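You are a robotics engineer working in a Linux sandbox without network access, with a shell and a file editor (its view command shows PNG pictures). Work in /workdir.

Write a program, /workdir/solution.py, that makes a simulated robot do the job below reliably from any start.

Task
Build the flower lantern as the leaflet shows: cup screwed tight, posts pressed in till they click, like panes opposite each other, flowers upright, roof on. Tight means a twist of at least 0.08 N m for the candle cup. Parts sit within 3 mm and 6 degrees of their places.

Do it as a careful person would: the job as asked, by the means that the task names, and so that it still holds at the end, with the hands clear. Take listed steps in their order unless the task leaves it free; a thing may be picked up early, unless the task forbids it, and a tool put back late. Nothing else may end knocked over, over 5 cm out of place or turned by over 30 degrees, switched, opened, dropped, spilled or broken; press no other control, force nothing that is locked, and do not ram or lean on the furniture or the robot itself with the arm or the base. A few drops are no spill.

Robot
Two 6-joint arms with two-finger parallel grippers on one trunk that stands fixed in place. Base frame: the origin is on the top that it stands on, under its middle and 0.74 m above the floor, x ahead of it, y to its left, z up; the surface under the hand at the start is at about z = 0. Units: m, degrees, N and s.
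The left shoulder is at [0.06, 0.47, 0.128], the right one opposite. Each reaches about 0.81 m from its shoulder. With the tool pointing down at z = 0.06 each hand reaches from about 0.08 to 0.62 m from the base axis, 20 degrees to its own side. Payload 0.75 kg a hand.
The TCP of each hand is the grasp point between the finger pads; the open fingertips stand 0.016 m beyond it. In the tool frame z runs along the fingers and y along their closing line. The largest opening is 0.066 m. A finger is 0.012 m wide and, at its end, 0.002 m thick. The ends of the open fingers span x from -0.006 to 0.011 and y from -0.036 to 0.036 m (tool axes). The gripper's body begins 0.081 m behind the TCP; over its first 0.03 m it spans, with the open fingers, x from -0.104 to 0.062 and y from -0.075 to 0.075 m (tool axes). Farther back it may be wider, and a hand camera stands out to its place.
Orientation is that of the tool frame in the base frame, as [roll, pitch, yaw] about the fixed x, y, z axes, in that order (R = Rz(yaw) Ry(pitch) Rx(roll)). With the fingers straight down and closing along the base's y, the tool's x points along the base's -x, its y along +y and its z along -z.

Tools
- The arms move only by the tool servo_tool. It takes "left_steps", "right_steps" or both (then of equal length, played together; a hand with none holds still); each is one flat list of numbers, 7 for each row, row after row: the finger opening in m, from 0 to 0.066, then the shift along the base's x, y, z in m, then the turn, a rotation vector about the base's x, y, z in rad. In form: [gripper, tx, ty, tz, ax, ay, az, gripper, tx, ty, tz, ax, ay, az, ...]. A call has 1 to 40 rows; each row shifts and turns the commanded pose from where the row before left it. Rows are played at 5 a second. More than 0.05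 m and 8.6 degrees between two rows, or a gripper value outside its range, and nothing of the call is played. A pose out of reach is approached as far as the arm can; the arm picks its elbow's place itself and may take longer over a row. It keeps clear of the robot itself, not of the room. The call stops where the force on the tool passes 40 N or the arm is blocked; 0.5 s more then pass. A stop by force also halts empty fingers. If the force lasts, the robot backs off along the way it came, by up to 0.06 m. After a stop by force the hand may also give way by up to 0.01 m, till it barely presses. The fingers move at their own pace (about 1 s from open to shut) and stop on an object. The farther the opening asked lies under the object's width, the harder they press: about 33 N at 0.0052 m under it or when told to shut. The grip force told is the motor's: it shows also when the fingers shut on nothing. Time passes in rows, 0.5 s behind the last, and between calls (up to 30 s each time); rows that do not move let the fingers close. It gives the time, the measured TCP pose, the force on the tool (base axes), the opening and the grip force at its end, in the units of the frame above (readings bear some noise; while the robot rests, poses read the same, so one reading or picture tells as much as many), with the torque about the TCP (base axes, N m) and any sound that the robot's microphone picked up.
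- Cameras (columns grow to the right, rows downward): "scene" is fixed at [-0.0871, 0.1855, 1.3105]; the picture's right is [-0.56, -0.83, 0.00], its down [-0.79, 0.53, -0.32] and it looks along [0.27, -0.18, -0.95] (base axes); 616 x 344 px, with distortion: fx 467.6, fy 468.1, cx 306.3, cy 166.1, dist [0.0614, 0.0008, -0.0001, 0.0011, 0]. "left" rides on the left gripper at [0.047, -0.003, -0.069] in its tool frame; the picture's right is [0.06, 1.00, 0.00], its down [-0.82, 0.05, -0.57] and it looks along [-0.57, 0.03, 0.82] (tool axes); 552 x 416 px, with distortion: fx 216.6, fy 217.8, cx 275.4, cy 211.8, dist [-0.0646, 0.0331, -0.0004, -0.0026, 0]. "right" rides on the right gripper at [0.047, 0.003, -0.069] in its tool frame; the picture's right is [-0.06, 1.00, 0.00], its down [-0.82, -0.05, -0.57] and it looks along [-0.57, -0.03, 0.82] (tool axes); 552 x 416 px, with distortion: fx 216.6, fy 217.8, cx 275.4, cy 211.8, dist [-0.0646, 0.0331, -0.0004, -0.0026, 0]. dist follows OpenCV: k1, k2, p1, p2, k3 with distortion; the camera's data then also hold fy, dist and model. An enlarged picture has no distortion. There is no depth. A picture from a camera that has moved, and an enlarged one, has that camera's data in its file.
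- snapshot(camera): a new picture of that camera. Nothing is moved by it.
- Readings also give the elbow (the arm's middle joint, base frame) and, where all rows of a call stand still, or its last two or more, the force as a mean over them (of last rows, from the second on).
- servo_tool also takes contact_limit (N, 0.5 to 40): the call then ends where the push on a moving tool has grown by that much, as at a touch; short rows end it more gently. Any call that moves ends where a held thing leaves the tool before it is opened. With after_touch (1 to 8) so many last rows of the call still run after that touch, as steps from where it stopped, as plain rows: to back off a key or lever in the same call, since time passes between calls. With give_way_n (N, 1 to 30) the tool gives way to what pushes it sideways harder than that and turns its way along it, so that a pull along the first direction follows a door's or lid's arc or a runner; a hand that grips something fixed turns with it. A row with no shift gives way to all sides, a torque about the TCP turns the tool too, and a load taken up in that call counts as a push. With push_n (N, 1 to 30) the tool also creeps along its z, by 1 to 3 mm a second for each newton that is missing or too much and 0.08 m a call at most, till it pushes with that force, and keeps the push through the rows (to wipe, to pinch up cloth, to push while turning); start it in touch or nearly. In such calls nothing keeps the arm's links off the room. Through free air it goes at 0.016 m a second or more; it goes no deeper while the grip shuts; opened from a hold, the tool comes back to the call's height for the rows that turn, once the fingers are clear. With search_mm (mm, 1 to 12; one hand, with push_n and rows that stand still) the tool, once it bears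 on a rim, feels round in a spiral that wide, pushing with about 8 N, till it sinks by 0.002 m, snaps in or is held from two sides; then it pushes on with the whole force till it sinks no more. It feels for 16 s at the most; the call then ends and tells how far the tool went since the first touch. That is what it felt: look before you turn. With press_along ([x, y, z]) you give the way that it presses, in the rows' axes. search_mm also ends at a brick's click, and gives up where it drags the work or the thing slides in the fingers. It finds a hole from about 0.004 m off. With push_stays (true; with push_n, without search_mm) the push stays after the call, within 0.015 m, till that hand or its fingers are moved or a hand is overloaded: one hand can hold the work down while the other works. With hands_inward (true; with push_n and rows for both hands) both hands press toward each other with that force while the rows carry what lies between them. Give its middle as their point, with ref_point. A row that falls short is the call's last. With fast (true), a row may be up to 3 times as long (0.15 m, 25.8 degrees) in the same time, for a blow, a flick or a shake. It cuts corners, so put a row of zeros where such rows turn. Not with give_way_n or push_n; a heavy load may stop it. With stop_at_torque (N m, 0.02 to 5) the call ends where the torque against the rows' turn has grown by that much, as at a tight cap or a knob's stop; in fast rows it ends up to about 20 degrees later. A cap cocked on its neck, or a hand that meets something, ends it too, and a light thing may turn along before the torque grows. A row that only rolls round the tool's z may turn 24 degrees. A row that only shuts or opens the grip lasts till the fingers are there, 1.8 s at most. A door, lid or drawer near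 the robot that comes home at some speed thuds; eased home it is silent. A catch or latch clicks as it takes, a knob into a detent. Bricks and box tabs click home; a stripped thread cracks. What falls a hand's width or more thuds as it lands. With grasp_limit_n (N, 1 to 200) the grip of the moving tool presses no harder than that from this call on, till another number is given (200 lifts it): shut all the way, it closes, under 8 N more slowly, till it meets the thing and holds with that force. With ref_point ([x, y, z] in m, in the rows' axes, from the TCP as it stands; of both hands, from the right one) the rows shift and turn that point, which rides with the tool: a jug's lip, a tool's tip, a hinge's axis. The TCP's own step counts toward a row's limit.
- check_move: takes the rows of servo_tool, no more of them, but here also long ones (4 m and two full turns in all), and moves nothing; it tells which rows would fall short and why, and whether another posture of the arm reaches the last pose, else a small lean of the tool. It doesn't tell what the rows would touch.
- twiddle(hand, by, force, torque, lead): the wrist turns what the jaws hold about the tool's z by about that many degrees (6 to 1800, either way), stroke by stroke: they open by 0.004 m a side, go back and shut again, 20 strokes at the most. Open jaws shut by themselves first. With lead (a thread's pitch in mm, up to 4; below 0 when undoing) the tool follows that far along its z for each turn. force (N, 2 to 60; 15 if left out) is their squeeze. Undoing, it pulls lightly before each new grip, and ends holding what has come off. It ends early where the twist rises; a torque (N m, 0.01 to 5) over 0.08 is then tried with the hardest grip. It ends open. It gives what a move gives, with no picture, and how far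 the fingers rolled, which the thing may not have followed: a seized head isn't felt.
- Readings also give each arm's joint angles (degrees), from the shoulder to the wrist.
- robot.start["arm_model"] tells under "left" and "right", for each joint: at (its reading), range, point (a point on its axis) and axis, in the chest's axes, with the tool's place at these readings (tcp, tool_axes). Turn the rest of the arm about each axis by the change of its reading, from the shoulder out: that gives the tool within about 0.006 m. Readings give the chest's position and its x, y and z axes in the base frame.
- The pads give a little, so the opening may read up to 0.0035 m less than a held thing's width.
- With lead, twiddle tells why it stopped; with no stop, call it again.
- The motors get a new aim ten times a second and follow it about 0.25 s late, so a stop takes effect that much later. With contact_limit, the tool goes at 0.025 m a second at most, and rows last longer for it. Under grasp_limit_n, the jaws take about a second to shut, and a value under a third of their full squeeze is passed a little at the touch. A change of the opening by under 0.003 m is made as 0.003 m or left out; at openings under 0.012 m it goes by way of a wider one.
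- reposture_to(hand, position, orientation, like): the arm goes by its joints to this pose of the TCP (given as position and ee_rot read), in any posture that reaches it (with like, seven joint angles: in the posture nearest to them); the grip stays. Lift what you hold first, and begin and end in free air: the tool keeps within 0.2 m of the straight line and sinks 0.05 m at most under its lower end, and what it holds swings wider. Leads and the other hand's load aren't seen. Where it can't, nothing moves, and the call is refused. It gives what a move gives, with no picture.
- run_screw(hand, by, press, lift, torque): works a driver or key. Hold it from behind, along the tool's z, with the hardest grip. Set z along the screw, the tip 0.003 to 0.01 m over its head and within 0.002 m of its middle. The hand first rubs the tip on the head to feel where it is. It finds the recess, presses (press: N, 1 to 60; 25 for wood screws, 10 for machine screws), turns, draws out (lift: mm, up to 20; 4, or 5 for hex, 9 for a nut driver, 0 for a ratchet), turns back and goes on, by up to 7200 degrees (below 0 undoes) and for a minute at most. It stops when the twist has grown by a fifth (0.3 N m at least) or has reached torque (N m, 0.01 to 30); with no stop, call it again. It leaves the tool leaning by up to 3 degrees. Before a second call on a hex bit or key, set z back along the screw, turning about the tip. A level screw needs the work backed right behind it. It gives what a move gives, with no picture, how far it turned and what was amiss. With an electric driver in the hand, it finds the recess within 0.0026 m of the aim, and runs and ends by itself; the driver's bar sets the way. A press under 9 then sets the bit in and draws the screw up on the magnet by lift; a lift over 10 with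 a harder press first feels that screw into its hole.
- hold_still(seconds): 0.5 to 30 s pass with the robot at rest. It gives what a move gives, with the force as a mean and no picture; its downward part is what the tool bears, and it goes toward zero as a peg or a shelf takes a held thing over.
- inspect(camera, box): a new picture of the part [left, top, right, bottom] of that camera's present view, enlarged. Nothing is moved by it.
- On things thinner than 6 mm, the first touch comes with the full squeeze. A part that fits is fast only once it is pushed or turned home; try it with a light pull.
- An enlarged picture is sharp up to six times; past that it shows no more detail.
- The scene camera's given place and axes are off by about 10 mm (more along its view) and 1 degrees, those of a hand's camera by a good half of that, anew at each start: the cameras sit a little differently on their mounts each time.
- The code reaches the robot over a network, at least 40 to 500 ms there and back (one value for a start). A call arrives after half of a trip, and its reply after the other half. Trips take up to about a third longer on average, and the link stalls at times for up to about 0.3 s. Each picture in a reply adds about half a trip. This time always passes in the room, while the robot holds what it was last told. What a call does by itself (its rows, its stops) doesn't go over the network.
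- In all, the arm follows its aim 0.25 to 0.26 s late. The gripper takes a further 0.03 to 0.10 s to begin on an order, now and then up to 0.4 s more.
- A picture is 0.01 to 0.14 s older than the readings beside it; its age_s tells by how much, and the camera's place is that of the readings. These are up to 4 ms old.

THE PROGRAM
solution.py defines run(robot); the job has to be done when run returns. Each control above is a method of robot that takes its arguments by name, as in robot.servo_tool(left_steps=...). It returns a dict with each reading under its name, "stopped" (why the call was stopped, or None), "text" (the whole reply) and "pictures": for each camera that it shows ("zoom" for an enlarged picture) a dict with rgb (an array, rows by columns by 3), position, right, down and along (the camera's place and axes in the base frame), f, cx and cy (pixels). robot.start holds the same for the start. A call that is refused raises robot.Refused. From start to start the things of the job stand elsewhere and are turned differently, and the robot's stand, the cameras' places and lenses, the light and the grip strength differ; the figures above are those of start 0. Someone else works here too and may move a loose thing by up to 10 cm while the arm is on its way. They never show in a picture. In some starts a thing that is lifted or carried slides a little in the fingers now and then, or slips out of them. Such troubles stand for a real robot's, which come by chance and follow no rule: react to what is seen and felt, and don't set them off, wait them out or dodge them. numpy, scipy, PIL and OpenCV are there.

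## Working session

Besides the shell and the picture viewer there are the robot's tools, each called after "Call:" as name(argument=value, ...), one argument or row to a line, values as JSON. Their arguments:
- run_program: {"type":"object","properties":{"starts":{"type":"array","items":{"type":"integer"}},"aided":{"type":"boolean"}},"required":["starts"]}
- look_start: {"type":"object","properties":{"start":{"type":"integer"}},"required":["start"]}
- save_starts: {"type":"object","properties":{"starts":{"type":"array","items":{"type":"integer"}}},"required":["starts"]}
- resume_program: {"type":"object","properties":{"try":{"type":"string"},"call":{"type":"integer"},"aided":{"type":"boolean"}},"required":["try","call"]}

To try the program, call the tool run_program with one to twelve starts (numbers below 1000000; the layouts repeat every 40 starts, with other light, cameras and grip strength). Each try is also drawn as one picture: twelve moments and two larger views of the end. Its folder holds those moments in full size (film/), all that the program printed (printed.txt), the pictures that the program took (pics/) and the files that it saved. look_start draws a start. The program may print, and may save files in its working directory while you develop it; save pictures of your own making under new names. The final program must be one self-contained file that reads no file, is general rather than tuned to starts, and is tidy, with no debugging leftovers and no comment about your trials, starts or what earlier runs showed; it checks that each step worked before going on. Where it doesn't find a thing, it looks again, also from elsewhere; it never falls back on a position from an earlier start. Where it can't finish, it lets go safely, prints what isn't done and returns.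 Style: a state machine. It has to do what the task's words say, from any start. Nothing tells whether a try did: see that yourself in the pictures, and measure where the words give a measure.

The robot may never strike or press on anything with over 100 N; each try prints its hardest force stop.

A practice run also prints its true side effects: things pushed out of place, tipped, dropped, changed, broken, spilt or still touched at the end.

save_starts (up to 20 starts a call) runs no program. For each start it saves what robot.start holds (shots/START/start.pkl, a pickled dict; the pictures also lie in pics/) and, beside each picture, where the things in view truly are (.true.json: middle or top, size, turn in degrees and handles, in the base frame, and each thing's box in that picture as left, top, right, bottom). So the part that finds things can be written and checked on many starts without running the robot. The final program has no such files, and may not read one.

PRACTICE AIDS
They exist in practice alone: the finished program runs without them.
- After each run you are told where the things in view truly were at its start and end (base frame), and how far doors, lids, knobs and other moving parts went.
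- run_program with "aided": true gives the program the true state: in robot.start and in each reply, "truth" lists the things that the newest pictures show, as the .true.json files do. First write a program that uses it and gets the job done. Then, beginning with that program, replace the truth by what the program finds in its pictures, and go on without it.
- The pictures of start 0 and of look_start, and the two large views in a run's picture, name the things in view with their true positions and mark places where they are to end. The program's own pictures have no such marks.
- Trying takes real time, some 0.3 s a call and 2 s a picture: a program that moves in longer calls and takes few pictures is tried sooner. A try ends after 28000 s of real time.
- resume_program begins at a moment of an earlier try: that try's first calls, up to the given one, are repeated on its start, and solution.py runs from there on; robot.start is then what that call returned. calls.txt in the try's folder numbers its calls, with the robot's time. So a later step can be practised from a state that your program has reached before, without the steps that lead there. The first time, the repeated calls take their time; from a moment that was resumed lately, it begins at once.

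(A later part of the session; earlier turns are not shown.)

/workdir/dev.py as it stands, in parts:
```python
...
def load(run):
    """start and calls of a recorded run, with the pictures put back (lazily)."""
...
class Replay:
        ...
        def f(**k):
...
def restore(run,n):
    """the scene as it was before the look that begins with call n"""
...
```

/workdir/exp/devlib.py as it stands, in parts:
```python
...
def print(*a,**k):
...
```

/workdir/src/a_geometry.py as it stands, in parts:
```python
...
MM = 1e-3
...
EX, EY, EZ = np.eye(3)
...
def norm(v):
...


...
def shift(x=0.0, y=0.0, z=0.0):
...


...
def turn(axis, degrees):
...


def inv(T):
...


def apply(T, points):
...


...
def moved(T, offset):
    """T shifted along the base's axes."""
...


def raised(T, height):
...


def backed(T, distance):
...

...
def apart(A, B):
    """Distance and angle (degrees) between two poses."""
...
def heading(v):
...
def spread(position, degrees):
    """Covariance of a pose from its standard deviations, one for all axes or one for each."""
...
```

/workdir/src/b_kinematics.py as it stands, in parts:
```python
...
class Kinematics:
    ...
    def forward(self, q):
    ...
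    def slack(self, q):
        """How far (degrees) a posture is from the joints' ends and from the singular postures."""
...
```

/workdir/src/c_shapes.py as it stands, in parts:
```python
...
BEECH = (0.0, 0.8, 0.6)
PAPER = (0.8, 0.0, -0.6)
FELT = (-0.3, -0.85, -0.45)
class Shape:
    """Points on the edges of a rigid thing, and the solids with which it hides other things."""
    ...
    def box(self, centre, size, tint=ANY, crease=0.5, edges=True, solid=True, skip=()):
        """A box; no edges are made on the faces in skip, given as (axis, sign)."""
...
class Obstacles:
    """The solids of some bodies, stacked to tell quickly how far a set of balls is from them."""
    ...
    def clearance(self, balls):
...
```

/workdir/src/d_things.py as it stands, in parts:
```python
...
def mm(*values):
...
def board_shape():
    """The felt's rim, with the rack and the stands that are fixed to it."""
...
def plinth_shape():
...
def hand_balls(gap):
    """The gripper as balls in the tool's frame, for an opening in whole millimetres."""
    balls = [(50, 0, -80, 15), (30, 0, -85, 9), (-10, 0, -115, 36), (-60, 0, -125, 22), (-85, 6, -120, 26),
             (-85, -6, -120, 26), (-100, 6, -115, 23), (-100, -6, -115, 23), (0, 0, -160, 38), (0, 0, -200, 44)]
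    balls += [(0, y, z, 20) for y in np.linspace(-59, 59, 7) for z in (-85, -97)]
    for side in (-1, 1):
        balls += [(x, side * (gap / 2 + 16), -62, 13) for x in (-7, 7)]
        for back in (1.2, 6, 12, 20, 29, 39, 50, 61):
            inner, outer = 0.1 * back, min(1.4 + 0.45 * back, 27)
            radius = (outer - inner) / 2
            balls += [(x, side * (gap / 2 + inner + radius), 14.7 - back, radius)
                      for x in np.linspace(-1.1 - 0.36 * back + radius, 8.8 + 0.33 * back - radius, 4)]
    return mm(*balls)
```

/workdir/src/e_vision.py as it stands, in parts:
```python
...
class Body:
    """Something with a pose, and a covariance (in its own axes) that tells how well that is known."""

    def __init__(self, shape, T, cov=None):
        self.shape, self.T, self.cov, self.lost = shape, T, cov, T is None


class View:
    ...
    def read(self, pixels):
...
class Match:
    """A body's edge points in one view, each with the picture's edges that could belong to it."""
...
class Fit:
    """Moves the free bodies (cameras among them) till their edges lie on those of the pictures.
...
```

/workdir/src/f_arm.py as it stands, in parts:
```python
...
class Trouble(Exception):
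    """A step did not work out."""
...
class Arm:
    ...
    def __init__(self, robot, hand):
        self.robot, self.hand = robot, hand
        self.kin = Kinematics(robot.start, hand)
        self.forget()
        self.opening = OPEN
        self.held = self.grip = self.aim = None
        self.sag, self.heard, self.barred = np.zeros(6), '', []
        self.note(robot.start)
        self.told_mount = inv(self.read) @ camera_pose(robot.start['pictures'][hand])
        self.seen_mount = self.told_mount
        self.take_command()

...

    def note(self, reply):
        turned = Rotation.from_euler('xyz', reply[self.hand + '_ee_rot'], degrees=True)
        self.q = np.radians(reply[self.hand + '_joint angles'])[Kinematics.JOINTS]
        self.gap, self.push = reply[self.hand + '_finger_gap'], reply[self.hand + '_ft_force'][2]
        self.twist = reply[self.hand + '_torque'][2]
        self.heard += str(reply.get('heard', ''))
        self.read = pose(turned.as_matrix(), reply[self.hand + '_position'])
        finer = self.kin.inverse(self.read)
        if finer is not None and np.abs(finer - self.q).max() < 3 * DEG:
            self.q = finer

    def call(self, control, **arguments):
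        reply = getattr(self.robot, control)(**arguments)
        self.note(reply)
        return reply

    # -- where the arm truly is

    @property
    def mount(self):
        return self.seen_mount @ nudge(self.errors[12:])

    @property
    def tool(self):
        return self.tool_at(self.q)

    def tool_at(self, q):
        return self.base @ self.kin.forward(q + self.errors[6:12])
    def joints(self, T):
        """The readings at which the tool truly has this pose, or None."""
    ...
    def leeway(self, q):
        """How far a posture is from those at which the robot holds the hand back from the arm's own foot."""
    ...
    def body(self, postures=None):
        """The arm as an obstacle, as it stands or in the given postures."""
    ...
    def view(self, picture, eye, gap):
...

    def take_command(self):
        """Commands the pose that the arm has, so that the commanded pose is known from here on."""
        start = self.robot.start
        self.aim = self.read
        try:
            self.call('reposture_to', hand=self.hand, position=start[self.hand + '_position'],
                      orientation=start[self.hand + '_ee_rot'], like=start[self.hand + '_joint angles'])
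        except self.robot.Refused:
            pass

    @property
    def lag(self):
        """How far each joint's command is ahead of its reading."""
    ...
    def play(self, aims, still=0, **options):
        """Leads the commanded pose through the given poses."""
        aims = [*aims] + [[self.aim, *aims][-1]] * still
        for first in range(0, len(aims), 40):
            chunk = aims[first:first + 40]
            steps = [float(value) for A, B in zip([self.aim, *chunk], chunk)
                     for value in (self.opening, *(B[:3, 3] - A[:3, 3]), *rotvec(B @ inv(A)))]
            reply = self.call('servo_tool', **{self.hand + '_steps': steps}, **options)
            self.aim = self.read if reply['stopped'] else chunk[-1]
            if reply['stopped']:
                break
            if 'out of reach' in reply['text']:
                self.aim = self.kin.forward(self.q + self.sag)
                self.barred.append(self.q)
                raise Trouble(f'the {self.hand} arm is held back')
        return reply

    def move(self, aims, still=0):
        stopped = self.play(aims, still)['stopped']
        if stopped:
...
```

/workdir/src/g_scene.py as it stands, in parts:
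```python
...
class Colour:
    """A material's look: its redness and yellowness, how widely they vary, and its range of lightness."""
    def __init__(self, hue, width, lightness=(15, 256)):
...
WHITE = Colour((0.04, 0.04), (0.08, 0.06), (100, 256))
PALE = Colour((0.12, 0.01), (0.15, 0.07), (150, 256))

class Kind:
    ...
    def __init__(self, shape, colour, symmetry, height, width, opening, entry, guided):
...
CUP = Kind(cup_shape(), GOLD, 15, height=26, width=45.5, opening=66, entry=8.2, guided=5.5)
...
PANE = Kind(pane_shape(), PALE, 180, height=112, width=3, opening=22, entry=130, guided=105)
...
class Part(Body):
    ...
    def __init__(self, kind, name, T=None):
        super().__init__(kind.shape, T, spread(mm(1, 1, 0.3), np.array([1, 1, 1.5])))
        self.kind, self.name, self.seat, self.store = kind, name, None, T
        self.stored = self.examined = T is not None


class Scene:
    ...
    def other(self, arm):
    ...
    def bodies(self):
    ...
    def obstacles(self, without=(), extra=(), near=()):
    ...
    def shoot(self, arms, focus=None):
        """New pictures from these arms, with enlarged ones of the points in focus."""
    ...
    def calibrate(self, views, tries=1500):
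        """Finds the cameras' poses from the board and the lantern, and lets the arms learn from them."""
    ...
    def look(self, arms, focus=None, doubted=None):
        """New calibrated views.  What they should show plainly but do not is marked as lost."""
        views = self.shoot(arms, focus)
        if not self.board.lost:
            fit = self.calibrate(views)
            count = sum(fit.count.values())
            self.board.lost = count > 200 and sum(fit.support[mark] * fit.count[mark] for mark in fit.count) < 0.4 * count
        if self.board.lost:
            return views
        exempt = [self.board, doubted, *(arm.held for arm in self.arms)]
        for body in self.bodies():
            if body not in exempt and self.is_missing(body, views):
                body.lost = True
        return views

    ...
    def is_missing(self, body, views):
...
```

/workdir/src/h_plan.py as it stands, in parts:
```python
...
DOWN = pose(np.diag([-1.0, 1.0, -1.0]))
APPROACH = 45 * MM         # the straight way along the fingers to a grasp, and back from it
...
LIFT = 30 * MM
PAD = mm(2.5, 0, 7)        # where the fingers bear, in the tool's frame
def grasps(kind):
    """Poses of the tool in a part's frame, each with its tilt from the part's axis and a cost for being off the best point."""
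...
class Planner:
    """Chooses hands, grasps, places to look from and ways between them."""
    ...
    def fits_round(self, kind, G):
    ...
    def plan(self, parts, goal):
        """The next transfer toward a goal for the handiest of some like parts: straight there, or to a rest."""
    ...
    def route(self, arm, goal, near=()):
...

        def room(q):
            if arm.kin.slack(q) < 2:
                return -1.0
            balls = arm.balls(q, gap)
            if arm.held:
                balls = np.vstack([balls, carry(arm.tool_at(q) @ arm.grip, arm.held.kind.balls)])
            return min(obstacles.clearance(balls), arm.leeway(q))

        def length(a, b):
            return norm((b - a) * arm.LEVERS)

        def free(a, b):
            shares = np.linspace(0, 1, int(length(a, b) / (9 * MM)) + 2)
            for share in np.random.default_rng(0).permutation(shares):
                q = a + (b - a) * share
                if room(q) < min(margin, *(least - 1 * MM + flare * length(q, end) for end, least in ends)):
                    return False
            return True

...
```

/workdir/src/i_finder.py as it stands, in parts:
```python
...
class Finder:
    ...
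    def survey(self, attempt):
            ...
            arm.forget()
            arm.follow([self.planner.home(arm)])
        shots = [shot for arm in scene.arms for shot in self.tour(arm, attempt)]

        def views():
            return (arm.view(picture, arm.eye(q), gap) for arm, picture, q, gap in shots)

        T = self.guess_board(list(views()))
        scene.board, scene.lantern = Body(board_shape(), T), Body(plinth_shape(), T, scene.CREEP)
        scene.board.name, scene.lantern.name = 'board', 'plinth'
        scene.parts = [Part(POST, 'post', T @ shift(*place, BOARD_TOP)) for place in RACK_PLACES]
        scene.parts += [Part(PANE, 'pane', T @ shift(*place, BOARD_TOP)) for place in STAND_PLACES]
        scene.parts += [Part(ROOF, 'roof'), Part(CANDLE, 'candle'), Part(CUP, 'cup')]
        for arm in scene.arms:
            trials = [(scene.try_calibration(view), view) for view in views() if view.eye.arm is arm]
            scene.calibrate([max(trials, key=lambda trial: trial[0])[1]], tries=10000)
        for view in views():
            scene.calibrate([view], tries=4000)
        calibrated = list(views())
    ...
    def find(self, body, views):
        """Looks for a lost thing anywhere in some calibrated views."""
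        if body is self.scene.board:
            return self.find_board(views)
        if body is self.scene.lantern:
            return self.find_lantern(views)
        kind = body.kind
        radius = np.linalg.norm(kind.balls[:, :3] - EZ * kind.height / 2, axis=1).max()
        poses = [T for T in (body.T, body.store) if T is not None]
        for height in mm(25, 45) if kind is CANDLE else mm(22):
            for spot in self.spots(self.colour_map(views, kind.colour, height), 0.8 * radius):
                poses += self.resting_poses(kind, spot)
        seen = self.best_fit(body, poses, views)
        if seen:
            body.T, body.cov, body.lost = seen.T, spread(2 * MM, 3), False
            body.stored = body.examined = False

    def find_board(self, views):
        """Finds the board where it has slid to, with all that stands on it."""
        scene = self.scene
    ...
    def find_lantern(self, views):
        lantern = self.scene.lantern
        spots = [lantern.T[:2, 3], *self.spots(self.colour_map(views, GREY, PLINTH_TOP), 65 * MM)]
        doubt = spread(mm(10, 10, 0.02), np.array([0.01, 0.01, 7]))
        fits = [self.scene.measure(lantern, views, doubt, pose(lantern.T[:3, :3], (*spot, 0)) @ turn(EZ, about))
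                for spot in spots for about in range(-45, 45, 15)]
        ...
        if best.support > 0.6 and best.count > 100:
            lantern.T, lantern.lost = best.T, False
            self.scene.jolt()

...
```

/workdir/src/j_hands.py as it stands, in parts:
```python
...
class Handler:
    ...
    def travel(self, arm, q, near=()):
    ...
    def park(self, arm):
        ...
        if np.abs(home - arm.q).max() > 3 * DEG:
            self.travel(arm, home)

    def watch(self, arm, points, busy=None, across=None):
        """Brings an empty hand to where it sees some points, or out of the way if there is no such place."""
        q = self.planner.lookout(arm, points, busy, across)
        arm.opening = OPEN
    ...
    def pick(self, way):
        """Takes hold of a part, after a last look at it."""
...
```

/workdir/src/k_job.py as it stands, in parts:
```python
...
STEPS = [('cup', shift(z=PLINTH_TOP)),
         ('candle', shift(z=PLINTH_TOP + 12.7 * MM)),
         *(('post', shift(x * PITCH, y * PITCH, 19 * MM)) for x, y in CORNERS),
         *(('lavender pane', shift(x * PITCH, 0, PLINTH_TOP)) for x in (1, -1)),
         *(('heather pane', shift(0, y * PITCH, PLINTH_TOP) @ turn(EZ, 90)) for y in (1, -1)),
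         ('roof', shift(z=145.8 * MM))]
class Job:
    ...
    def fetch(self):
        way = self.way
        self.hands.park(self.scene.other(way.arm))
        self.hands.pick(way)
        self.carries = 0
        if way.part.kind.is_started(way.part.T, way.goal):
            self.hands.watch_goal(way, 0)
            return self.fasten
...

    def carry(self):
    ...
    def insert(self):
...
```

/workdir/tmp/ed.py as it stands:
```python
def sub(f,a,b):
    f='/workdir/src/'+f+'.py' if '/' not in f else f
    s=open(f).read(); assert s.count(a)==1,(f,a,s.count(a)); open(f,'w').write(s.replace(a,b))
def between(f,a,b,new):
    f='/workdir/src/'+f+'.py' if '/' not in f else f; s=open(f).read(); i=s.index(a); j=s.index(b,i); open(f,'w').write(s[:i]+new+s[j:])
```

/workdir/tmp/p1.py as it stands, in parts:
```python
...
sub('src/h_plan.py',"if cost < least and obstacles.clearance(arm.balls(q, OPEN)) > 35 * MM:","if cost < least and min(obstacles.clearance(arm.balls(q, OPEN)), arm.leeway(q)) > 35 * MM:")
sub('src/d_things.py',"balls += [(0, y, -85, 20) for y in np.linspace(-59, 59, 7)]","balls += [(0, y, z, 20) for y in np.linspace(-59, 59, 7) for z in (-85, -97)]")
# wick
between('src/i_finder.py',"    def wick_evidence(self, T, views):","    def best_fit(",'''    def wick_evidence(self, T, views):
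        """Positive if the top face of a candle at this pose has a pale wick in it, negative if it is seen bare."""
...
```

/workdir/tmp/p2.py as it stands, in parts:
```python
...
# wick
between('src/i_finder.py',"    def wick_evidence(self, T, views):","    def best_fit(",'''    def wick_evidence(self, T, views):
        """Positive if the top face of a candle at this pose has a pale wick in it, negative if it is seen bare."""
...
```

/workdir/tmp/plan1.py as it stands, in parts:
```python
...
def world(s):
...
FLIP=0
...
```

View /workdir/tmp/m.png

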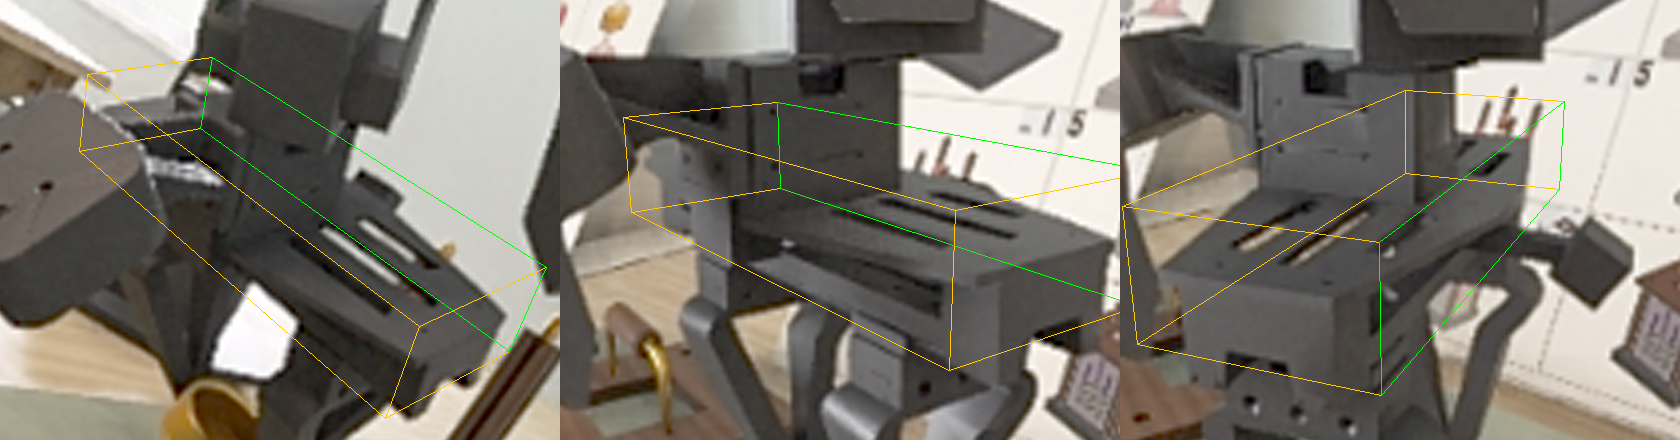

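```bash
cd /workdir && cp -r src tmp/src_022 && cat > tmp/e1.py <<'E'
from ed import *
sub('d_things',"""    balls += [(0, y, z, 20) for y in np.linspace(-59, 59, 7) for z in (-85, -97)]
""","""    balls += [(0, y, -85, 20) for y in np.linspace(-59, 59, 7)]
    balls += [(x, y, -91, 13) for x in (-14, 14) for y in np.linspace(-66, 66, 9)]
""")
# route
between('h_plan',"        def room(q):\n            if arm.kin.slack","        def length(a, b)","""        def room(q):
            balls = arm.balls(q, gap)
            if arm.held:
                balls = np.vstack([balls, carry(arm.tool_at(q) @ arm.grip, arm.held.kind.balls)])
            return np.array([obstacles.clearance(balls), arm.leeway(q), (arm.kin.slack(q) - 2) * 5 * MM])

""")
sub('h_plan',"""                if room(q) < min(margin, *(least - 1 * MM + flare * length(q, end) for end, least in ends)):
                    return False
""","""                needed = np.minimum(*(least - 1 * MM + flare * length(q, end) for end, least in ends))
                if (room(q) < np.minimum(margin, needed)).any():
                    return False
""")
# arm
sub('f_arm',"""        self.sag, self.heard, self.barred = np.zeros(6), '', []
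""","""        self.sag, self.heard, self.barred, self.astray = np.zeros(6), '', [], True
""")
sub('f_arm',"""    def note(self, reply):
        turned =""","""    def note(self, reply):
        self.readings = reply
        turned =""")
between('f_arm',"    def take_command(self):","    @property\n    def lag","""    def take_command(self):
        \"\"\"Commands the pose that the arm has, in free air, so that the commanded pose is known from here on.\"\"\"
        position, orientation, like = (self.readings[f'{self.hand}_{name}']
                                       for name in ('position', 'ee_rot', 'joint angles'))
        aim, self.astray = self.read, False
        try:
            self.call('reposture_to', hand=self.hand, position=position, orientation=orientation, like=like)
        except self.robot.Refused:
            return
        self.aim, self.sag = aim, np.zeros(6)

""")
sub('f_arm',"""        self.held = self.grip = self.aim = None
""","""        self.held = self.grip = None
""")
sub('f_arm',"""        self.seen_mount = self.told_mount
""","""        self.seen_mount, self.aim = self.told_mount, self.read
""")
between('f_arm',"            self.aim = self.read if reply['stopped']","        return reply\n\n    def move","""            if reply['stopped']:
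                self.aim, self.astray = self.read, True
                break
            if 'out of reach' in reply['text']:
                self.aim, self.astray = self.kin.forward(self.q + self.sag), True
                if "robot's body" in reply['text']:
                    self.barred.append(self.q)
                raise Trouble(f'the {self.hand} arm is held back')
            self.aim = chunk[-1]
""")
sub('j_hands',"""            self.travel(arm, home)

""","""            self.travel(arm, home)
        if arm.astray:
            arm.take_command()

""")
sub('k_job',"""        self.hands.park(self.scene.other(way.arm))
        self.hands.pick(way)
""","""        self.hands.park(self.scene.other(way.arm))
        if way.arm.astray:
            self.hands.park(way.arm)
        self.hands.pick(way)
""")
E
cd tmp && python e1.py && cd .. && grep -n "take_command" -r src dev.py exp/devlib.py; cat tmp/plan1.py
```

```text
src/f_arm.py:39:        self.take_command()
src/f_arm.py:155:    def take_command(self):
src/j_hands.py:33:            arm.take_command()
dev.py:62:    robot=Replay(run); Arm.take_command=lambda s:None; sc=Scene(robot); robot.n=n-1
import sys,time; sys.path.insert(0,'/workdir')
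from dev import *
class R: pass
Arm.take_command=lambda s:None
def world(s):
    r=R(); r.start=pickle.load(open(f'/workdir/shots/{s}/start.pkl','rb')); T={}
    for f in glob.glob(f'/workdir/shots/{s}/pics/*.true.json'):
        for t in json.load(open(f))['things']: T[t['name']]=t
    sc=Scene(r); b=T.get('lantern plinth') or T['flower lantern work board']
    W=shift(*b['centre'][:2])@turn(EZ,b['yaw']+90)
    sc.board=Body(board_shape(),W); sc.lantern=Body(plinth_shape(),W,spread(MM,1))
    sc.parts=[Part(POST,'post',W@shift(*p,BOARD_TOP)) for p in RACK_PLACES]+[Part(PANE,n+' pane',W@shift(*p,BOARD_TOP)) for p,n in zip(STAND_PLACES,('lavender','heather','heather','lavender'))]
    for n,k,name in(('candle cup',CUP,'cup'),('beeswax candle',CANDLE,'candle'),('lantern roof',ROOF,'roof')):
        if n not in T: continue
        t=T[n]; c=t['centre']
        if k is CANDLE and t['tilt']>45: P=shift(*c)@turn(EZ,b['yaw']+90+(180 if FLIP else 0))@turn(EY,90)@shift(z=-0.032)
        elif k is CUP and t['tilt']>15:
            rel=apply(inv(W),c); out=180 if abs(rel[0])-.14>abs(rel[1])-.34 else 90
            P=shift(*c)@turn(EZ,b['yaw']+90+out)@turn(EY,t['tilt'])@shift(z=-0.013)
        else: P=shift(c[0],c[1],t['foot_top_z'][0])@turn(EZ,t['yaw']+90)
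        sc.parts.append(Part(k,name,P)); sc.parts[-1].store=None
    L=T.get('flower lantern leaflet',{'centre':[0.632,0.1,0]})['centre']
    sc.leaflets=[leaflet_body(L[0]+0.02,-1,1),leaflet_body(L[0]-0.105,L[1]-.235,L[1]+.222),leaflet_body(L[0]-0.105,max(L[1]+0.44,W[1,3]+.44),1)]
    return sc,W
FLIP=0
if __name__=='__main__':
  for s in map(int,sys.argv[2:]):
    FLIP=s%2
    sc,W=world(s); pl=Planner(sc); out=[]; t0=time.time()
    for name,seat in STEPS[:int(sys.argv[1])]:
        ps=[p for p in sc.parts if p.name==name and p.seat is None]
        if not ps: out.append('?'); continue
        txt=''
        for leg in range(4):
            way,direct=pl.plan(ps,W@seat)
            if way is None: txt+='NONE'+str((apply(inv(W),ps[0].T[:3,3])*1e3).round()); sc.set_seat(ps[0],seat); break
            txt+=f"{way.arm.hand[0]}{angle(way.grasp[:3,2],-EZ):.0f}"+(f"^{way.short/MM:.0f}" if way.short else '')+(f"({way.cost:.0f})" if way.cost>4 else '')
            way.part.T=way.goal
            if direct: sc.set_seat(way.part,seat); break
            txt+='>'
        out.append(txt)
    print(s,W[:2,3].round(2),round(heading(W[:3,0])),' '.join(out),round(time.time()-t0),flush=True)
```

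```bash
cd /workdir && cat > tmp/e2.py <<'E'
from ed import *
sub('f_arm',"        self.aim, self.sag = aim, np.zeros(6)\n","        self.aim = aim\n")
E
cd tmp && python e2.py && cd .. && cat > tmp/tint.py <<'E'
import sys; sys.path.insert(0,'/workdir')
import dev
from dev import *
def shape(t):
    s=Shape(); s.box(mm(0,0,56),mm(3.05,87.1,112),t,crease=0.1); return s
SH=[shape(t) for t in((0.8,0,-0.6),(0.3,0.25,-0.45),(0.15,0.2,-0.4))]
rows=[]
for run in sys.argv[1:]:
    S=pickle.load(open(f'runs/{run}/states.pkl','rb')); keys=sorted(S)
    for k in keys[::2]:
        try: sc,(arms,focus)=restore(run,k+1)
        except Exception as e: continue
        sc.board.name='board'
        panes=[p for p in sc.parts if p.kind is PANE and p.seat is None]
        if not panes: continue
        views=sc.shoot([sc.arms[i] for i in arms],focus); sc.calibrate(views)
        for p in panes:
            held=any(a.held is p for a in sc.arms)
            vs=views if held else list({view.eye: view for view in reversed(views)}.values())
            if sum(len(Match(v,p,sc.bodies()).at) for v in vs)<60: continue
            out=[]
            for sh in SH:
                b=Body(sh,p.T,spread(2*MM,2) if held else p.cov+spread(MM,1)); f=Fit([(v,b) for v in vs],[b],[x for x in sc.bodies() if x is not p],tries=1000); out.append((f.support[b],b.T))
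            # the same pane, thought 25 mm off
            fake=[]
            for sh in SH:
                b=Body(sh,moved(p.T,mm(25,20,0)),spread(1.4*MM,1.4)); f=Fit([(v,b) for v in vs],[b],[x for x in sc.bodies() if x is not p],tries=400); fake.append(f.support[b])
            rows.append((held,*[o[0] for o in out],*[max(np.linalg.norm(apply(o[1],mm((0,43,0),(0,-43,0)))-apply(out[0][1],mm((0,43,0),(0,-43,0))),axis=1))*1e3 for o in out[1:]],*fake))
    print(run,len(rows),flush=True)
R=np.array(rows)
for h in(0,1):
    X=R[R[:,0]==h][:,1:]; print('held' if h else 'stored',len(X))
    for q in(0,2,10,50,90,100): print(q,np.percentile(X,q,axis=0).round(2))
E
export OMP_NUM_THREADS=1; (timeout 560 python tmp/tint.py 022_start18 022_start3 022_start10 022_start11 022_start37 > tmp/t_a.txt &  timeout 560 python tmp/tint.py 022_start25 022_start32 022_start33 022_start39 022_start12 > tmp/t_b.txt; wait); cat tmp/t_a.txt tmp/t_b.txt
```

```text
022_start18 31
022_start3 53
022_start10 71
022_start11 87
022_start37 106
stored 94
0 [0.15 0.54 0.63 0.   0.   0.   0.   0.  ]
2 [0.18 0.56 0.78 0.   0.   0.   0.   0.  ]
10 [0.69 0.8  0.86 0.   0.   0.06 0.05 0.03]
50 [0.92 0.94 0.94 0.05 0.07 0.25 0.26 0.27]
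90 [0.97 0.98 0.98 0.39 0.95 0.38 0.41 0.44]
100 [1.   1.   1.   3.96 5.83 0.76 0.79 0.77]
held 12
0 [0.76 0.8  0.83 0.   0.   0.14 0.14 0.18]
2 [0.76 0.81 0.84 0.   0.   0.15 0.15 0.18]
10 [0.78 0.85 0.89 0.   0.   0.16 0.19 0.2 ]
50 [0.86 0.91 0.92 0.02 0.03 0.28 0.28 0.3 ]
90 [0.92 0.95 0.96 0.08 0.16 0.33 0.32 0.35]
100 [0.94 0.97 0.97 0.15 0.87 0.36 0.37 0.35]
022_start25 15
022_start32 36
022_start33 52
022_start39 74
022_start12 92
stored 80
0 [0.55 0.51 0.58 0.   0.   0.   0.   0.  ]
2 [0.62 0.72 0.75 0.   0.   0.02 0.01 0.02]
10 [0.79 0.85 0.86 0.   0.01 0.07 0.05 0.04]
50 [0.93 0.94 0.95 0.04 0.05 0.23 0.24 0.25]
90 [0.98 0.99 1.   0.33 0.41 0.38 0.42 0.44]
100 [1.   1.   1.   6.05 6.84 0.52 0.58 0.6 ]
held 12
0 [0.68 0.79 0.83 0.01 0.01 0.15 0.16 0.19]
2 [0.68 0.8  0.84 0.01 0.01 0.15 0.16 0.2 ]
10 [0.7  0.82 0.86 0.01 0.03 0.16 0.17 0.2 ]
50 [0.82 0.87 0.9  0.05 0.08 0.2  0.24 0.24]
90 [0.88 0.94 0.94 1.01 1.12 0.33 0.38 0.38]
100 [0.89 0.95 0.95 1.12 1.17 0.34 0.4  0.44]
```

```bash
cd /workdir && for f in runs/0{1,2}*/log.txt; do grep -H -B3 "STOP.*left the tool\|STOP.*held thing" $f | grep -i "fetch\|picked\|STOP" | cut -c1-230; done | head -40; echo; for f in runs/0{18,19,20,22}*/log.txt; do awk -v f=$f '/== fetch/{p=$4} /Setback/{print f, p, $0}' $f; done | grep -v "022_start18\|020_start12" | cut -c6-190
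```

```text
runs/022_start33/log.txt-   picked #830 gap 14.8 grip 32.9
runs/022_start33/log.txt:    #831 servo_tool STOP stopped in row 5 (right hand): the held thing left the tool; the commanded pose is now the measured one []

018_start0/log.txt cup !! Setback in "fetch": the cup is not where it was #57
018_start0/log.txt cup !! Setback in "choose": the cup is not to be seen #75
018_start0/log.txt cup !! Setback in "choose": the left arm finds no free way #227
018_start0/log.txt cup !! Setback in "choose": the left arm finds no free way #232
018_start0/log.txt cup !! Setback in "choose": the left arm finds no free way #237
018_start0/log.txt cup !! Setback in "choose": the left arm finds no free way #242
018_start0/log.txt cup !! Setback in "choose": the left arm finds no free way #247
018_start0/log.txt cup !! Setback in "choose": the left arm finds no free way #252
018_start0/log.txt cup !! Setback in "choose": the left arm finds no free way #257
018_start0/log.txt cup !! Setback in "choose": the left arm finds no free way #262
018_start0/log.txt cup !! Setback in "choose": the left arm finds no free way #267
018_start0/log.txt cup !! Setback in "choose": the left arm finds no free way #272
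018_start10/log.txt cup !! Setback in "carry": the left arm finds no free way #65
018_start10/log.txt cup !! Setback in "carry": the left arm finds no free way #70
018_start10/log.txt cup !! Setback in "carry": the left arm finds no free way #75
018_start10/log.txt cup !! Setback in "carry": the left arm finds no free way #80
018_start10/log.txt lavender !! Setback in "insert": the lavender pane does not go into its place #755
018_start10/log.txt heather !! Setback in "insert": a pose is out of reach #862
018_start10/log.txt heather !! Setback in "recover": a pose is out of reach #864
018_start10/log.txt heather !! Setback in "recover": a pose is out of reach #866
018_start10/log.txt heather !! Setback in "recover": a pose is out of reach #868
018_start10/log.txt heather !! Setback in "recover": a pose is out of reach #870
018_start10/log.txt heather !! Setback in "recover": a pose is out of reach #872
018_start10/log.txt heather !! Setback in "recover": a pose is out of reach #874
018_start10/log.txt heather !! Setback in "recover": a pose is out of reach #876
018_start10/log.txt heather !! Setback in "recover": a pose is out of reach #878
018_start10/log.txt heather !! Setback in "recover": a pose is out of reach #880
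018_start25/log.txt cup !! Setback in "fetch": the roof is not to be seen #58
018_start25/log.txt lavender !! Setback in "insert": the lavender pane does not go into its place #593
018_start25/log.txt lavender !! Setback in "insert": a pose is out of reach #658
018_start25/log.txt lavender !! Setback in "recover": a pose is out of reach #660
018_start25/log.txt lavender !! Setback in "recover": a pose is out of reach #662
018_start25/log.txt lavender !! Setback in "recover": a pose is out of reach #664
018_start25/log.txt lavender !! Setback in "recover": a pose is out of reach #666
018_start25/log.txt lavender !! Setback in "recover": a pose is out of reach #668
018_start25/log.txt lavender !! Setback in "recover": a pose is out of reach #670
018_start25/log.txt lavender !! Setback in "recover": a pose is out of reach #672
018_start25/log.txt lavender !! Setback in "recover": a pose is out of reach #674
018_start3/log.txt lavender !! Setback in "check": the lavender pane is not home #637
018_start3/log.txt heather !! Setback in "carry": the heather pane is not seen in the hand #778
018_start3/log.txt heather !! Setback in "carry": the heather pane is not seen in the hand #788
018_start3/log.txt heather !! Setback in "carry": the heather pane is not seen in the hand #798
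018_start3/log.txt heather !! Setback in "insert": the heather pane does not go into its place #969
018_start3/log.txt heather !! Setback in "insert": the heather pane does not go into its place #1063
018_start3/log.txt heather !! Setback in "insert": the heather pane does not go into its place #1148
018_start3/log.txt heather !! Setback in "fetch": the heather pane is not where it was #1179
018_start3/log.txt heather !! Setback in "search": the right arm finds no free way #1186
018_start3/log.txt heather !! Setback in "search": the heather pane is not to be seen #1219
018_start3/log.txt heather !! Setback in "choose": no hand can take the heather pane #1236
020_start2/log.txt lavender !! Setback in "check": the lavender pane is not home #630
020_start2/log.txt lavender !! Setback in "check": the lavender pane is not home #656
020_start2/log.txt lavender !! Setback in "check": the lavender pane is not home #680
020_start21/log.txt cup !! Setback in "fetch": stopped in row 7 (left hand): the force on the tool passed its limit at 42 N (the readings are from after the stop); the commanded pose is
020_start21/log.txt cup !! Setback in "fetch": the post is not where it was #99
020_start21/log.txt cup !! Setback in "fetch": stopped in row 9 (left hand): the force on the tool passed its limit at 40 N (the readings are from after the stop); the commanded pose is
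020_start21/log.txt cup !! Setback in "fetch": the cup is not where it was #143
020_start21/log.txt cup !! Setback in "choose": the cup is not where it was #165
020_start21/log.txt cup !! Setback in "fetch": stopped in row 3 (left hand): the force on the tool passed its limit at 48 N (the readings are from after the stop); the commanded pose is
020_start22/log.txt candle !! Setback in "check": the wick is not up #275
020_start22/log.txt lavender !! Setback in "check": the lavender pane is not home #635
020_start22/log.txt lavender !! Setback in "check": the lavender pane is not home #657
020_start28/log.txt  !! Setback in "choose": the cup is not where it was #71
020_start6/log.txt post !! Setback in "insert": the post does not go into its place #566
020_start6/log.txt lavender !! Setback in "check": the lavender pane is not home #775
020_start9/log.txt lavender !! Setback in "check": the lavender pane is not home #627
020_start9/log.txt lavender !! Setback in "insert": the lavender pane is not seen in the hand #713
022_start17/log.txt cup !! Setback in "fetch": the cup is not where it was #73
022_start17/log.txt post !! Setback in "fetch": the left arm is held back #483
022_start17/log.txt post !! Setback in "fetch": the left arm finds no free way #488
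022_start17/log.txt post !! Setback in "fetch": the left arm finds no free way #493
022_start17/log.txt post !! Setback in "fetch": the left arm finds no free way #498
022_start21/log.txt cup !! Setback in "fetch": stopped in row 4 (left hand): the force on the tool passed its limit at 43 N (the readings are from after the stop); the commanded pose is
022_start32/log.txt  !! Setback in "choose": the cup is not where it was #70
022_start33/log.txt roof !! Setback in "fetch": stopped in row 5 (right hand): the held thing left the tool; the commanded pose is now the measured one #831
```

```bash
cd /workdir && cat > tmp/e3.py <<'E'
from ed import *
sub('c_shapes',"PAPER = (0.8, 0.0, -0.6)","PAPER = (0.3, 0.25, -0.45)")
sub('g_scene',"PALE = Colour((0.12, 0.01), (0.15, 0.07), (150, 256))","PALE = Colour((0.12, 0.01), (0.15, 0.07), (100, 256))")
sub('e_vision',"""    def __init__(self, shape, T, cov=None):
        self.shape, self.T, self.cov, self.lost = shape, T, cov, T is None
""","""    def __init__(self, shape, T, cov=None, name=None):
        self.shape, self.T, self.cov, self.name = shape, T, cov, name
        self.lost, self.alarms = T is None, 0
""")
sub('g_scene',"""        super().__init__(kind.shape, T, spread(mm(1, 1, 0.3), np.array([1, 1, 1.5])))
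        self.kind, self.name, self.seat, self.store = kind, name, None, T
""","""        super().__init__(kind.shape, T, spread(mm(1, 1, 0.3), np.array([1, 1, 1.5])), name)
        self.kind, self.seat, self.store = kind, None, T
""")
sub('g_scene','''        """New calibrated views.  What they should show plainly but do not is marked as lost."""
''','''        """New calibrated views.  What they should show plainly but do not is marked as lost.

        A thing that has twice been missed so, and was in its place after all, is merely hard to see.
        """
''')
sub('g_scene',"""            if body not in exempt and self.is_missing(body, views):
                body.lost = True
""","""            if body not in exempt and body.alarms < 2 and self.is_missing(body, views):
                body.lost = True
                body.alarms += 1
""")
sub('i_finder',"""        scene.board, scene.lantern = Body(board_shape(), T), Body(plinth_shape(), T, scene.CREEP)
        scene.board.name, scene.lantern.name = 'board', 'plinth'
""","""        scene.board = Body(board_shape(), T, name='board')
        scene.lantern = Body(plinth_shape(), T, scene.CREEP, 'plinth')
""")
sub('i_finder',"""        if seen:
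            body.T, body.cov, body.lost = seen.T, spread(2 * MM, 3), False
            body.stored = body.examined = False
""","""        if seen:
            ends = [(0, 0, 0), EZ * kind.height]
            if body.T is None or np.abs(apply(seen.T, ends) - apply(body.T, ends)).max() > 5 * MM:
                body.examined, body.alarms = False, 0
            body.T, body.cov, body.lost, body.stored = seen.T, spread(2 * MM, 3), False, False
""")
sub('i_finder',"""            lantern.T, lantern.lost = best.T, False
""","""            lantern.alarms *= apart(lantern.T, best.T)[0] < 5 * MM
            lantern.T, lantern.lost = best.T, False
""")
E
cd tmp && python e3.py && cd .. && export OMP_NUM_THREADS=1 && (timeout 570 python tmp/plan1.py 11 $(seq 0 19) > tmp/p_a.txt 2>&1 & timeout 570 python tmp/plan1.py 11 $(seq 20 39) > tmp/p_b.txt 2>&1; wait); cat tmp/p_a.txt tmp/p_b.txt
```

```text
0 [ 0.3  -0.03] -11 l0 l45 l30 l10 l10 l0 r20 r10 l30^8 r10 l20 2
1 [0.29 0.02] -5 l0 l0 l20 l0 l0 l0 r20^16 r20 l30 r20 l10 2
2 [ 0.34 -0.04] 8 l0>r0 l75(5) l30 l20 l10 l0 r30 r10 r30 r10 l20 12
3 [0.31 0.  ] 0 l0 l0 l20 l10 l0 l0 r30 r20 l30^8 r10 l10 2
4 [0.35 0.04] -2 l0 l45 l20 l10 l0 l0 r40^8 r30 l30 r40 l10 2
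5 [0.31 0.  ] 0 l0 l15 l20 l10 l0 l0 r30 r20 l30^8 r10 l10 2
6 [ 0.36 -0.1 ] -4 l15>r0 l45 r50 l40 l30 l20 r10 r10 r20 r10 r25 17
7 [ 0.36 -0.05] 0 r0 l15 l40 l30 l20 l10 r30 r10 r40 r10 l25 2
8 [0.32 0.05] 9 l0 l0 l10 l0 l0 l0 l30^16 r30 l30 r30 l10 2
9 [ 0.32 -0.12] 0 l0>r0 r90(7)>r30 r40 l40 l30 l20 r10 r0 r10 r0 r20 34
10 [ 0.29 -0.06] 3 l15>r0 r0 l30 l20 l10 l0 r10 r10 r20 r0 l20 12
11 [ 0.37 -0.08] 0 l0>r0 r15 l50 l30 l30 l10 r20 r10 r30 r10 l33 14
12 [0.36 0.05] 0 l0 l90(9)>l30 l20 l10 l0 l0 r40^24 r30 l30 r40 l10 10
13 [0.32 0.02] -2 l0 l15 l20 l10 l0 l0 r30 r20 l30 r20 l10 2
14 [0.37 0.07] 1 l0 l0 l20 l0 l0 l0 l30^16 r40 l20 r50^8 l10 2
15 [0.32 0.01] 1 l0 l0 l20 l10 l0 l0 r30 r20 l30^8 r20 l10 2
16 [ 0.31 -0.06] -4 l15>r0 l60(5)>r0 l40 l20 l20 l0 r10 r10 r30 r10 l25 17
17 [0.36 0.05] 0 l0 l15 l20 l10 l0 l0 r40^24 r30 l30 r40 l10 2
18 [ 0.37 -0.03] -1 l0>r0 l15 l40 l20 l20 l0 r30 r10^8 r50^8 r20 l25 9
19 [ 0.32 -0.06] 0 l0>r0 r15 l40 l20 l10 l0 r10^8 r10 r30 r10 l25 13
20 [0.31 0.  ] 0 l0 l0 l20 l10 l0 l0 r30 r20 l30^8 r10 l10 2
21 [0.36 0.11] 2 NONE[-144.  348.    6.] l0 l10 l0 l0 l0 l30 r40^8 l10 r60^16(5) l0 8
22 [ 0.32 -0.05] 0 r0 l75(6)>l30 l30 l20 l10 l0 r20 r10 r30 r10 l25 13
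23 [ 0.31 -0.05] 2 l0>r0 l15 l30 l20 l10 l0 r20 r10 r30 r10 l20 15
24 [ 0.33 -0.01] 1 l0 l0 l20 l10 l0 l0 r30 r10 l40^8 r10 l20 2
25 [ 0.31 -0.1 ] 0 r0 r0 r40 l30 l20 l10 r10 r0 r10 r0 r25 2
26 [ 0.3  -0.07] 2 l0>r0 r0 l30 l30 l10 l0 r10 r10 r20 r0 l25 11
27 [0.31 0.  ] 1 l0 l0 l20 l10 l0 l0 r30 r20 l30^8 r10 l10 2
28 [ 0.35 -0.14] 2 l0>r0 l45 r40 r40 l40 l20 r10 r0 r10 r0 r20 18
29 [0.3  0.06] 4 l0 l15 l10 l0 l0 l0 l30 r30 l20 r30 l0 2
30 [ 0.36 -0.05] 0 r0 l15 l40 l30 l20 l10 r30 r10 r40 r10 l25 2
31 [ 0.27 -0.04] 2 l0 l15 l20 l20 l0 l0 r10 r10 r30 r10 l20 2
32 [0.36 0.1 ] 0 l0 l0 l10 l0 l0 l0 l30 r40^8 l20 r60^16(5) l10 2
33 [ 0.36 -0.12] 0 l0>r0 l30 r50 l40 l30 l20 r10 r10 r20 r0 r25 15
34 [0.26 0.04] -1 l0 l0 l10 l0 l0 l0 r30 r20 l20 r20 l0 2
35 [0.36 0.  ] 0 l0 l15 l30 l20 l10 l0 r40 r20 l40^8 r20 l20 2
36 [ 0.29 -0.04] 1 l0 l15 l30 l20 l10 l0 r20 r10 r30 r10 l20 2
37 [ 0.33 -0.01] 1 l0 l0 l30 l20 l10 l0 r30 r10 r50^8 r10 l20 2
38 [0.31 0.05] 0 l0 l0 l10 l0 l0 l0 r40 r30 l20 r30 l10 1
39 [ 0.34 -0.08] -3 r0 l45 l50 l30 l20 l10 r10^8 r10 r30 r10 l30 2
```

```bash
cd /workdir && cat > tmp/pl21.py <<'E'
import sys; sys.path.insert(0,'/workdir')
from dev import *
import importlib.util
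sys.argv=['x']; exec(open('tmp/plan1.py').read().split("FLIP=0")[0]); FLIP=0
def options(sc,part):
    pl=Planner(sc); ob=sc.obstacles([part],near=[part.T[:3,3]]); out=[]
    for (G,tilt,cost) in grasps(part.kind):
        arm=sc.arms[0]; T=part.T@G
        if abs(T[2,1])>0.3: continue
        poses=[backed(T,APPROACH),backed(T,APPROACH/2),T,raised(T,LIFT)]; qs=[arm.joints(P) for P in poses]
        sl=min(arm.kin.slack(q) for q in qs)
        if sl<4: continue
        out.append((min(min(ob.clearance(arm.balls(q,part.kind.opening)) for q in qs),min(arm.leeway(q) for q in qs))*1e3,min(ob.clearance(arm.balls(q,part.kind.opening)) for q in qs)*1e3,min(arm.leeway(q) for q in qs)*1e3,sl,tilt,heading(T[:3,0]),pl.fits_round(part.kind,G)))
    for o in sorted(out,reverse=True)[:6]: print(np.round(o,1))
for run,n in(('022_start21',72),('022_start21',84),('020_start21',None)):
    S=pickle.load(open(f'runs/{run}/states.pkl','rb')); k=max(k for k in S if k<n) if n else sorted(S)[2]
    sc,_=restore(run,k+1); cup=sc.parts[-1]; sc.leaflets=[]; print(run,k,cup.T[:3,3],cup.T[:3,2]); options(sc,cup)
    w,d=Planner(sc).plan([cup],sc.lantern.T@STEPS[0][1]); print(w and w.cost,d)
sc,W=world(21); cup=[p for p in sc.parts if p.kind is CUP][0]; print(cup.T[:3,3],cup.T[:3,2]); options(sc,cup)
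E
OMP_NUM_THREADS=1 python tmp/pl21.py
```

```text
022_start21 71 [0.208 0.468 0.006] [-0.184  0.422  0.888]
[  1.5   1.5   7.5  16.   37.5 171.6   1. ]
[ -1.8  -1.8   7.3  15.8  37.5 171.6   1. ]
[-4.1 -4.1  7.5  8.6 37.5 -8.4  1. ]
[-6.5 -6.5  7.3  8.2 37.5 -8.4  1. ]
[ -8.1   4.4  -8.1   7.8  27.  174.    1. ]
[  -8.3   -8.3    7.5   18.2   37.5 -176.1    1. ]
None True
022_start21 83 [0.207 0.468 0.005] [-0.181  0.395  0.9  ]
[ -0.8  -0.8   7.6  16.1  37.5 172.3   1. ]
[ -3.2  -3.2   7.5  15.8  37.5 172.3   1. ]
[-4.7 -4.7  7.6  6.1 37.5 -7.7  1. ]
[-7.3 -7.3  7.5  5.7 37.5 -7.7  1. ]
[  -7.9   -7.9   -1.    19.5   37.5 -162.4    1. ]
[ -8.2   5.8  -8.2   7.8  27.  174.3   1. ]
None True
020_start21 70 [0.207 0.468 0.006] [-0.181  0.422  0.888]
[  1.6   1.6   7.   16.   37.5 171.3   1. ]
[ -1.5  -1.5   6.9  15.7  37.5 171.3   1. ]
[-4.4 -4.4  7.   8.8 37.5 -8.7  1. ]
[-6.8 -6.8  6.9  8.4 37.5 -8.7  1. ]
[  -8.4   -8.4    7.6   18.2   37.5 -176.4    1. ]
[ -8.6   4.3  -8.6   7.7  27.  173.7   1. ]
None True
[0.201 0.453 0.006] [-0.016  0.454  0.891]
[ -0.6   3.5  -0.6  16.9  37.5 -29.8   1. ]
[ -1.7   1.1  -1.7  16.5  37.5 -29.8   1. ]
[ -2.1  -2.1   5.4  14.8  27.  178.8   1. ]
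[ -3.    2.   -3.   12.3  27.  165.7   1. ]
[ -3.6  -3.6   4.2  14.3  27.  178.8   1. ]
[ -4.5   0.2  -4.5  11.8  27.  165.7   1. ]
```

```bash
cd /workdir && cat > tmp/pl21b.py <<'E'
import sys; sys.path.insert(0,'/workdir')
from dev import *
run='022_start21'
S=pickle.load(open(f'runs/{run}/states.pkl','rb')); k=max(k for k in S if k<72)
sc,_=restore(run,k+1); part=sc.parts[-1]; sc.leaflets=[]; pl=Planner(sc); ob=sc.obstacles([part],near=[part.T[:3,3]]); arm=sc.arms[0]
def ev(G,op):
    T=part.T@G
    poses=[backed(T,APPROACH),backed(T,APPROACH/2),T,raised(T,LIFT)]; qs=[arm.joints(P) for P in poses]
    sl=min(arm.kin.slack(q) for q in qs)
    if sl<8: return None
    own=Obstacles([Body(CUP.shape,inv(G))]).clearance(hand_balls(round(op/MM)))
    return min(ob.clearance(arm.balls(q,op)) for q in qs)*1e3,min(arm.leeway(q) for q in qs)*1e3,own*1e3,sl,T[2,1],heading(T[:3,0])
rng=np.random.default_rng(0)
for name,off,op,R in(('whole',0,66*MM,15),('whole',0,66*MM,25),('whole',0,60*MM,15),('wall',21.6,24*MM,15)):
    out=[]
    for i in range(12000):
        about,tilt,roll,h=rng.uniform(0,360),rng.uniform(-45,45),rng.uniform(-R,R),rng.uniform(16,22)
        G=shift(z=h*MM)@turn(EZ,about)@shift(y=off*MM)@turn(EX,roll)@turn(EY,tilt)@DOWN@shift(*-PAD*EZ)
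        e=ev(G,op)
        if e: out.append((min(e[:2]),*e,about,tilt,roll,h))
    print(name,op,R)
    for o in sorted(out,reverse=True)[:5]: print(np.round(o,1))
E
OMP_NUM_THREADS=1 python tmp/pl21b.py
```

```text
whole 0.066 15
[  2.9   2.9   3.8   9.9  19.2   0.3 -29.9  43.9 -38.9  -3.4  18.3]
[  2.7   5.4   2.7   9.3  18.    0.2 -28.6  43.  -37.6  -6.   21.5]
[  2.7   2.9   2.7   8.5  14.6  -0.2 167.6 236.5  28.   11.8  21.5]
[  2.4   2.4   5.1   8.8  13.    0.1 -18.   50.5 -34.8 -12.9  19.3]
[  2.1   2.1   5.    9.3  17.1   0.2 -19.2  51.5 -34.   -9.1  18.2]
whole 0.066 25
[  4.5   5.4   4.5   7.7  13.6  -0.  176.6 240.4  25.7  23.8  21.6]
[  4.4   4.7   4.4   8.5  14.9  -0.1 169.6 237.5  28.9  14.7  20. ]
[  3.7   6.1   3.7   8.7  17.9   0.2 -25.4  44.9 -37.4  -8.7  21.8]
[  3.7   6.2   3.7   8.5  13.3  -0.1 175.  240.   25.5  20.9  19.7]
[  3.7   3.7   5.7   8.4  15.8  -0.2 168.8 237.4  30.2  13.6  20.5]
whole 0.06 15
[  4.4   4.9   4.4   5.4  17.2   0.2 -23.4  46.1 -37.3 -10.3  22. ]
[  4.2   4.2   5.1   5.9  14.1  -0.2 174.9 243.3  25.7  14.5  19.3]
[  3.9   3.9   4.3   7.   19.2   0.3 -28.6  45.8 -37.8  -2.5  19.2]
[  3.9   3.9   5.7   5.8  15.1  -0.2 171.9 241.2  27.8  12.9  19.4]
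[  2.8   2.8   3.8   7.2  18.5   0.3 -28.1  46.2 -36.3  -2.1  16.8]
wall 0.024 15
[  9.4   9.6   9.4 -10.4  17.3   0.5 -15.7  63.3 -29.3   6.6  21. ]
[  6.8   6.8   8.2  -9.4  17.1   0.4 -21.1  54.3 -32.4  -0.5  20.9]
[  6.8   6.8  10.2 -10.5  19.4   0.5 -24.9  56.4 -34.5   8.3  18.1]
[  6.7  10.1   6.7 -10.3  17.    0.5 -22.   56.  -29.8   6.8  21.3]
[  6.5   8.5   6.5 -10.3  16.9   0.5 -21.4  57.  -29.3   7.8  19.8]
```

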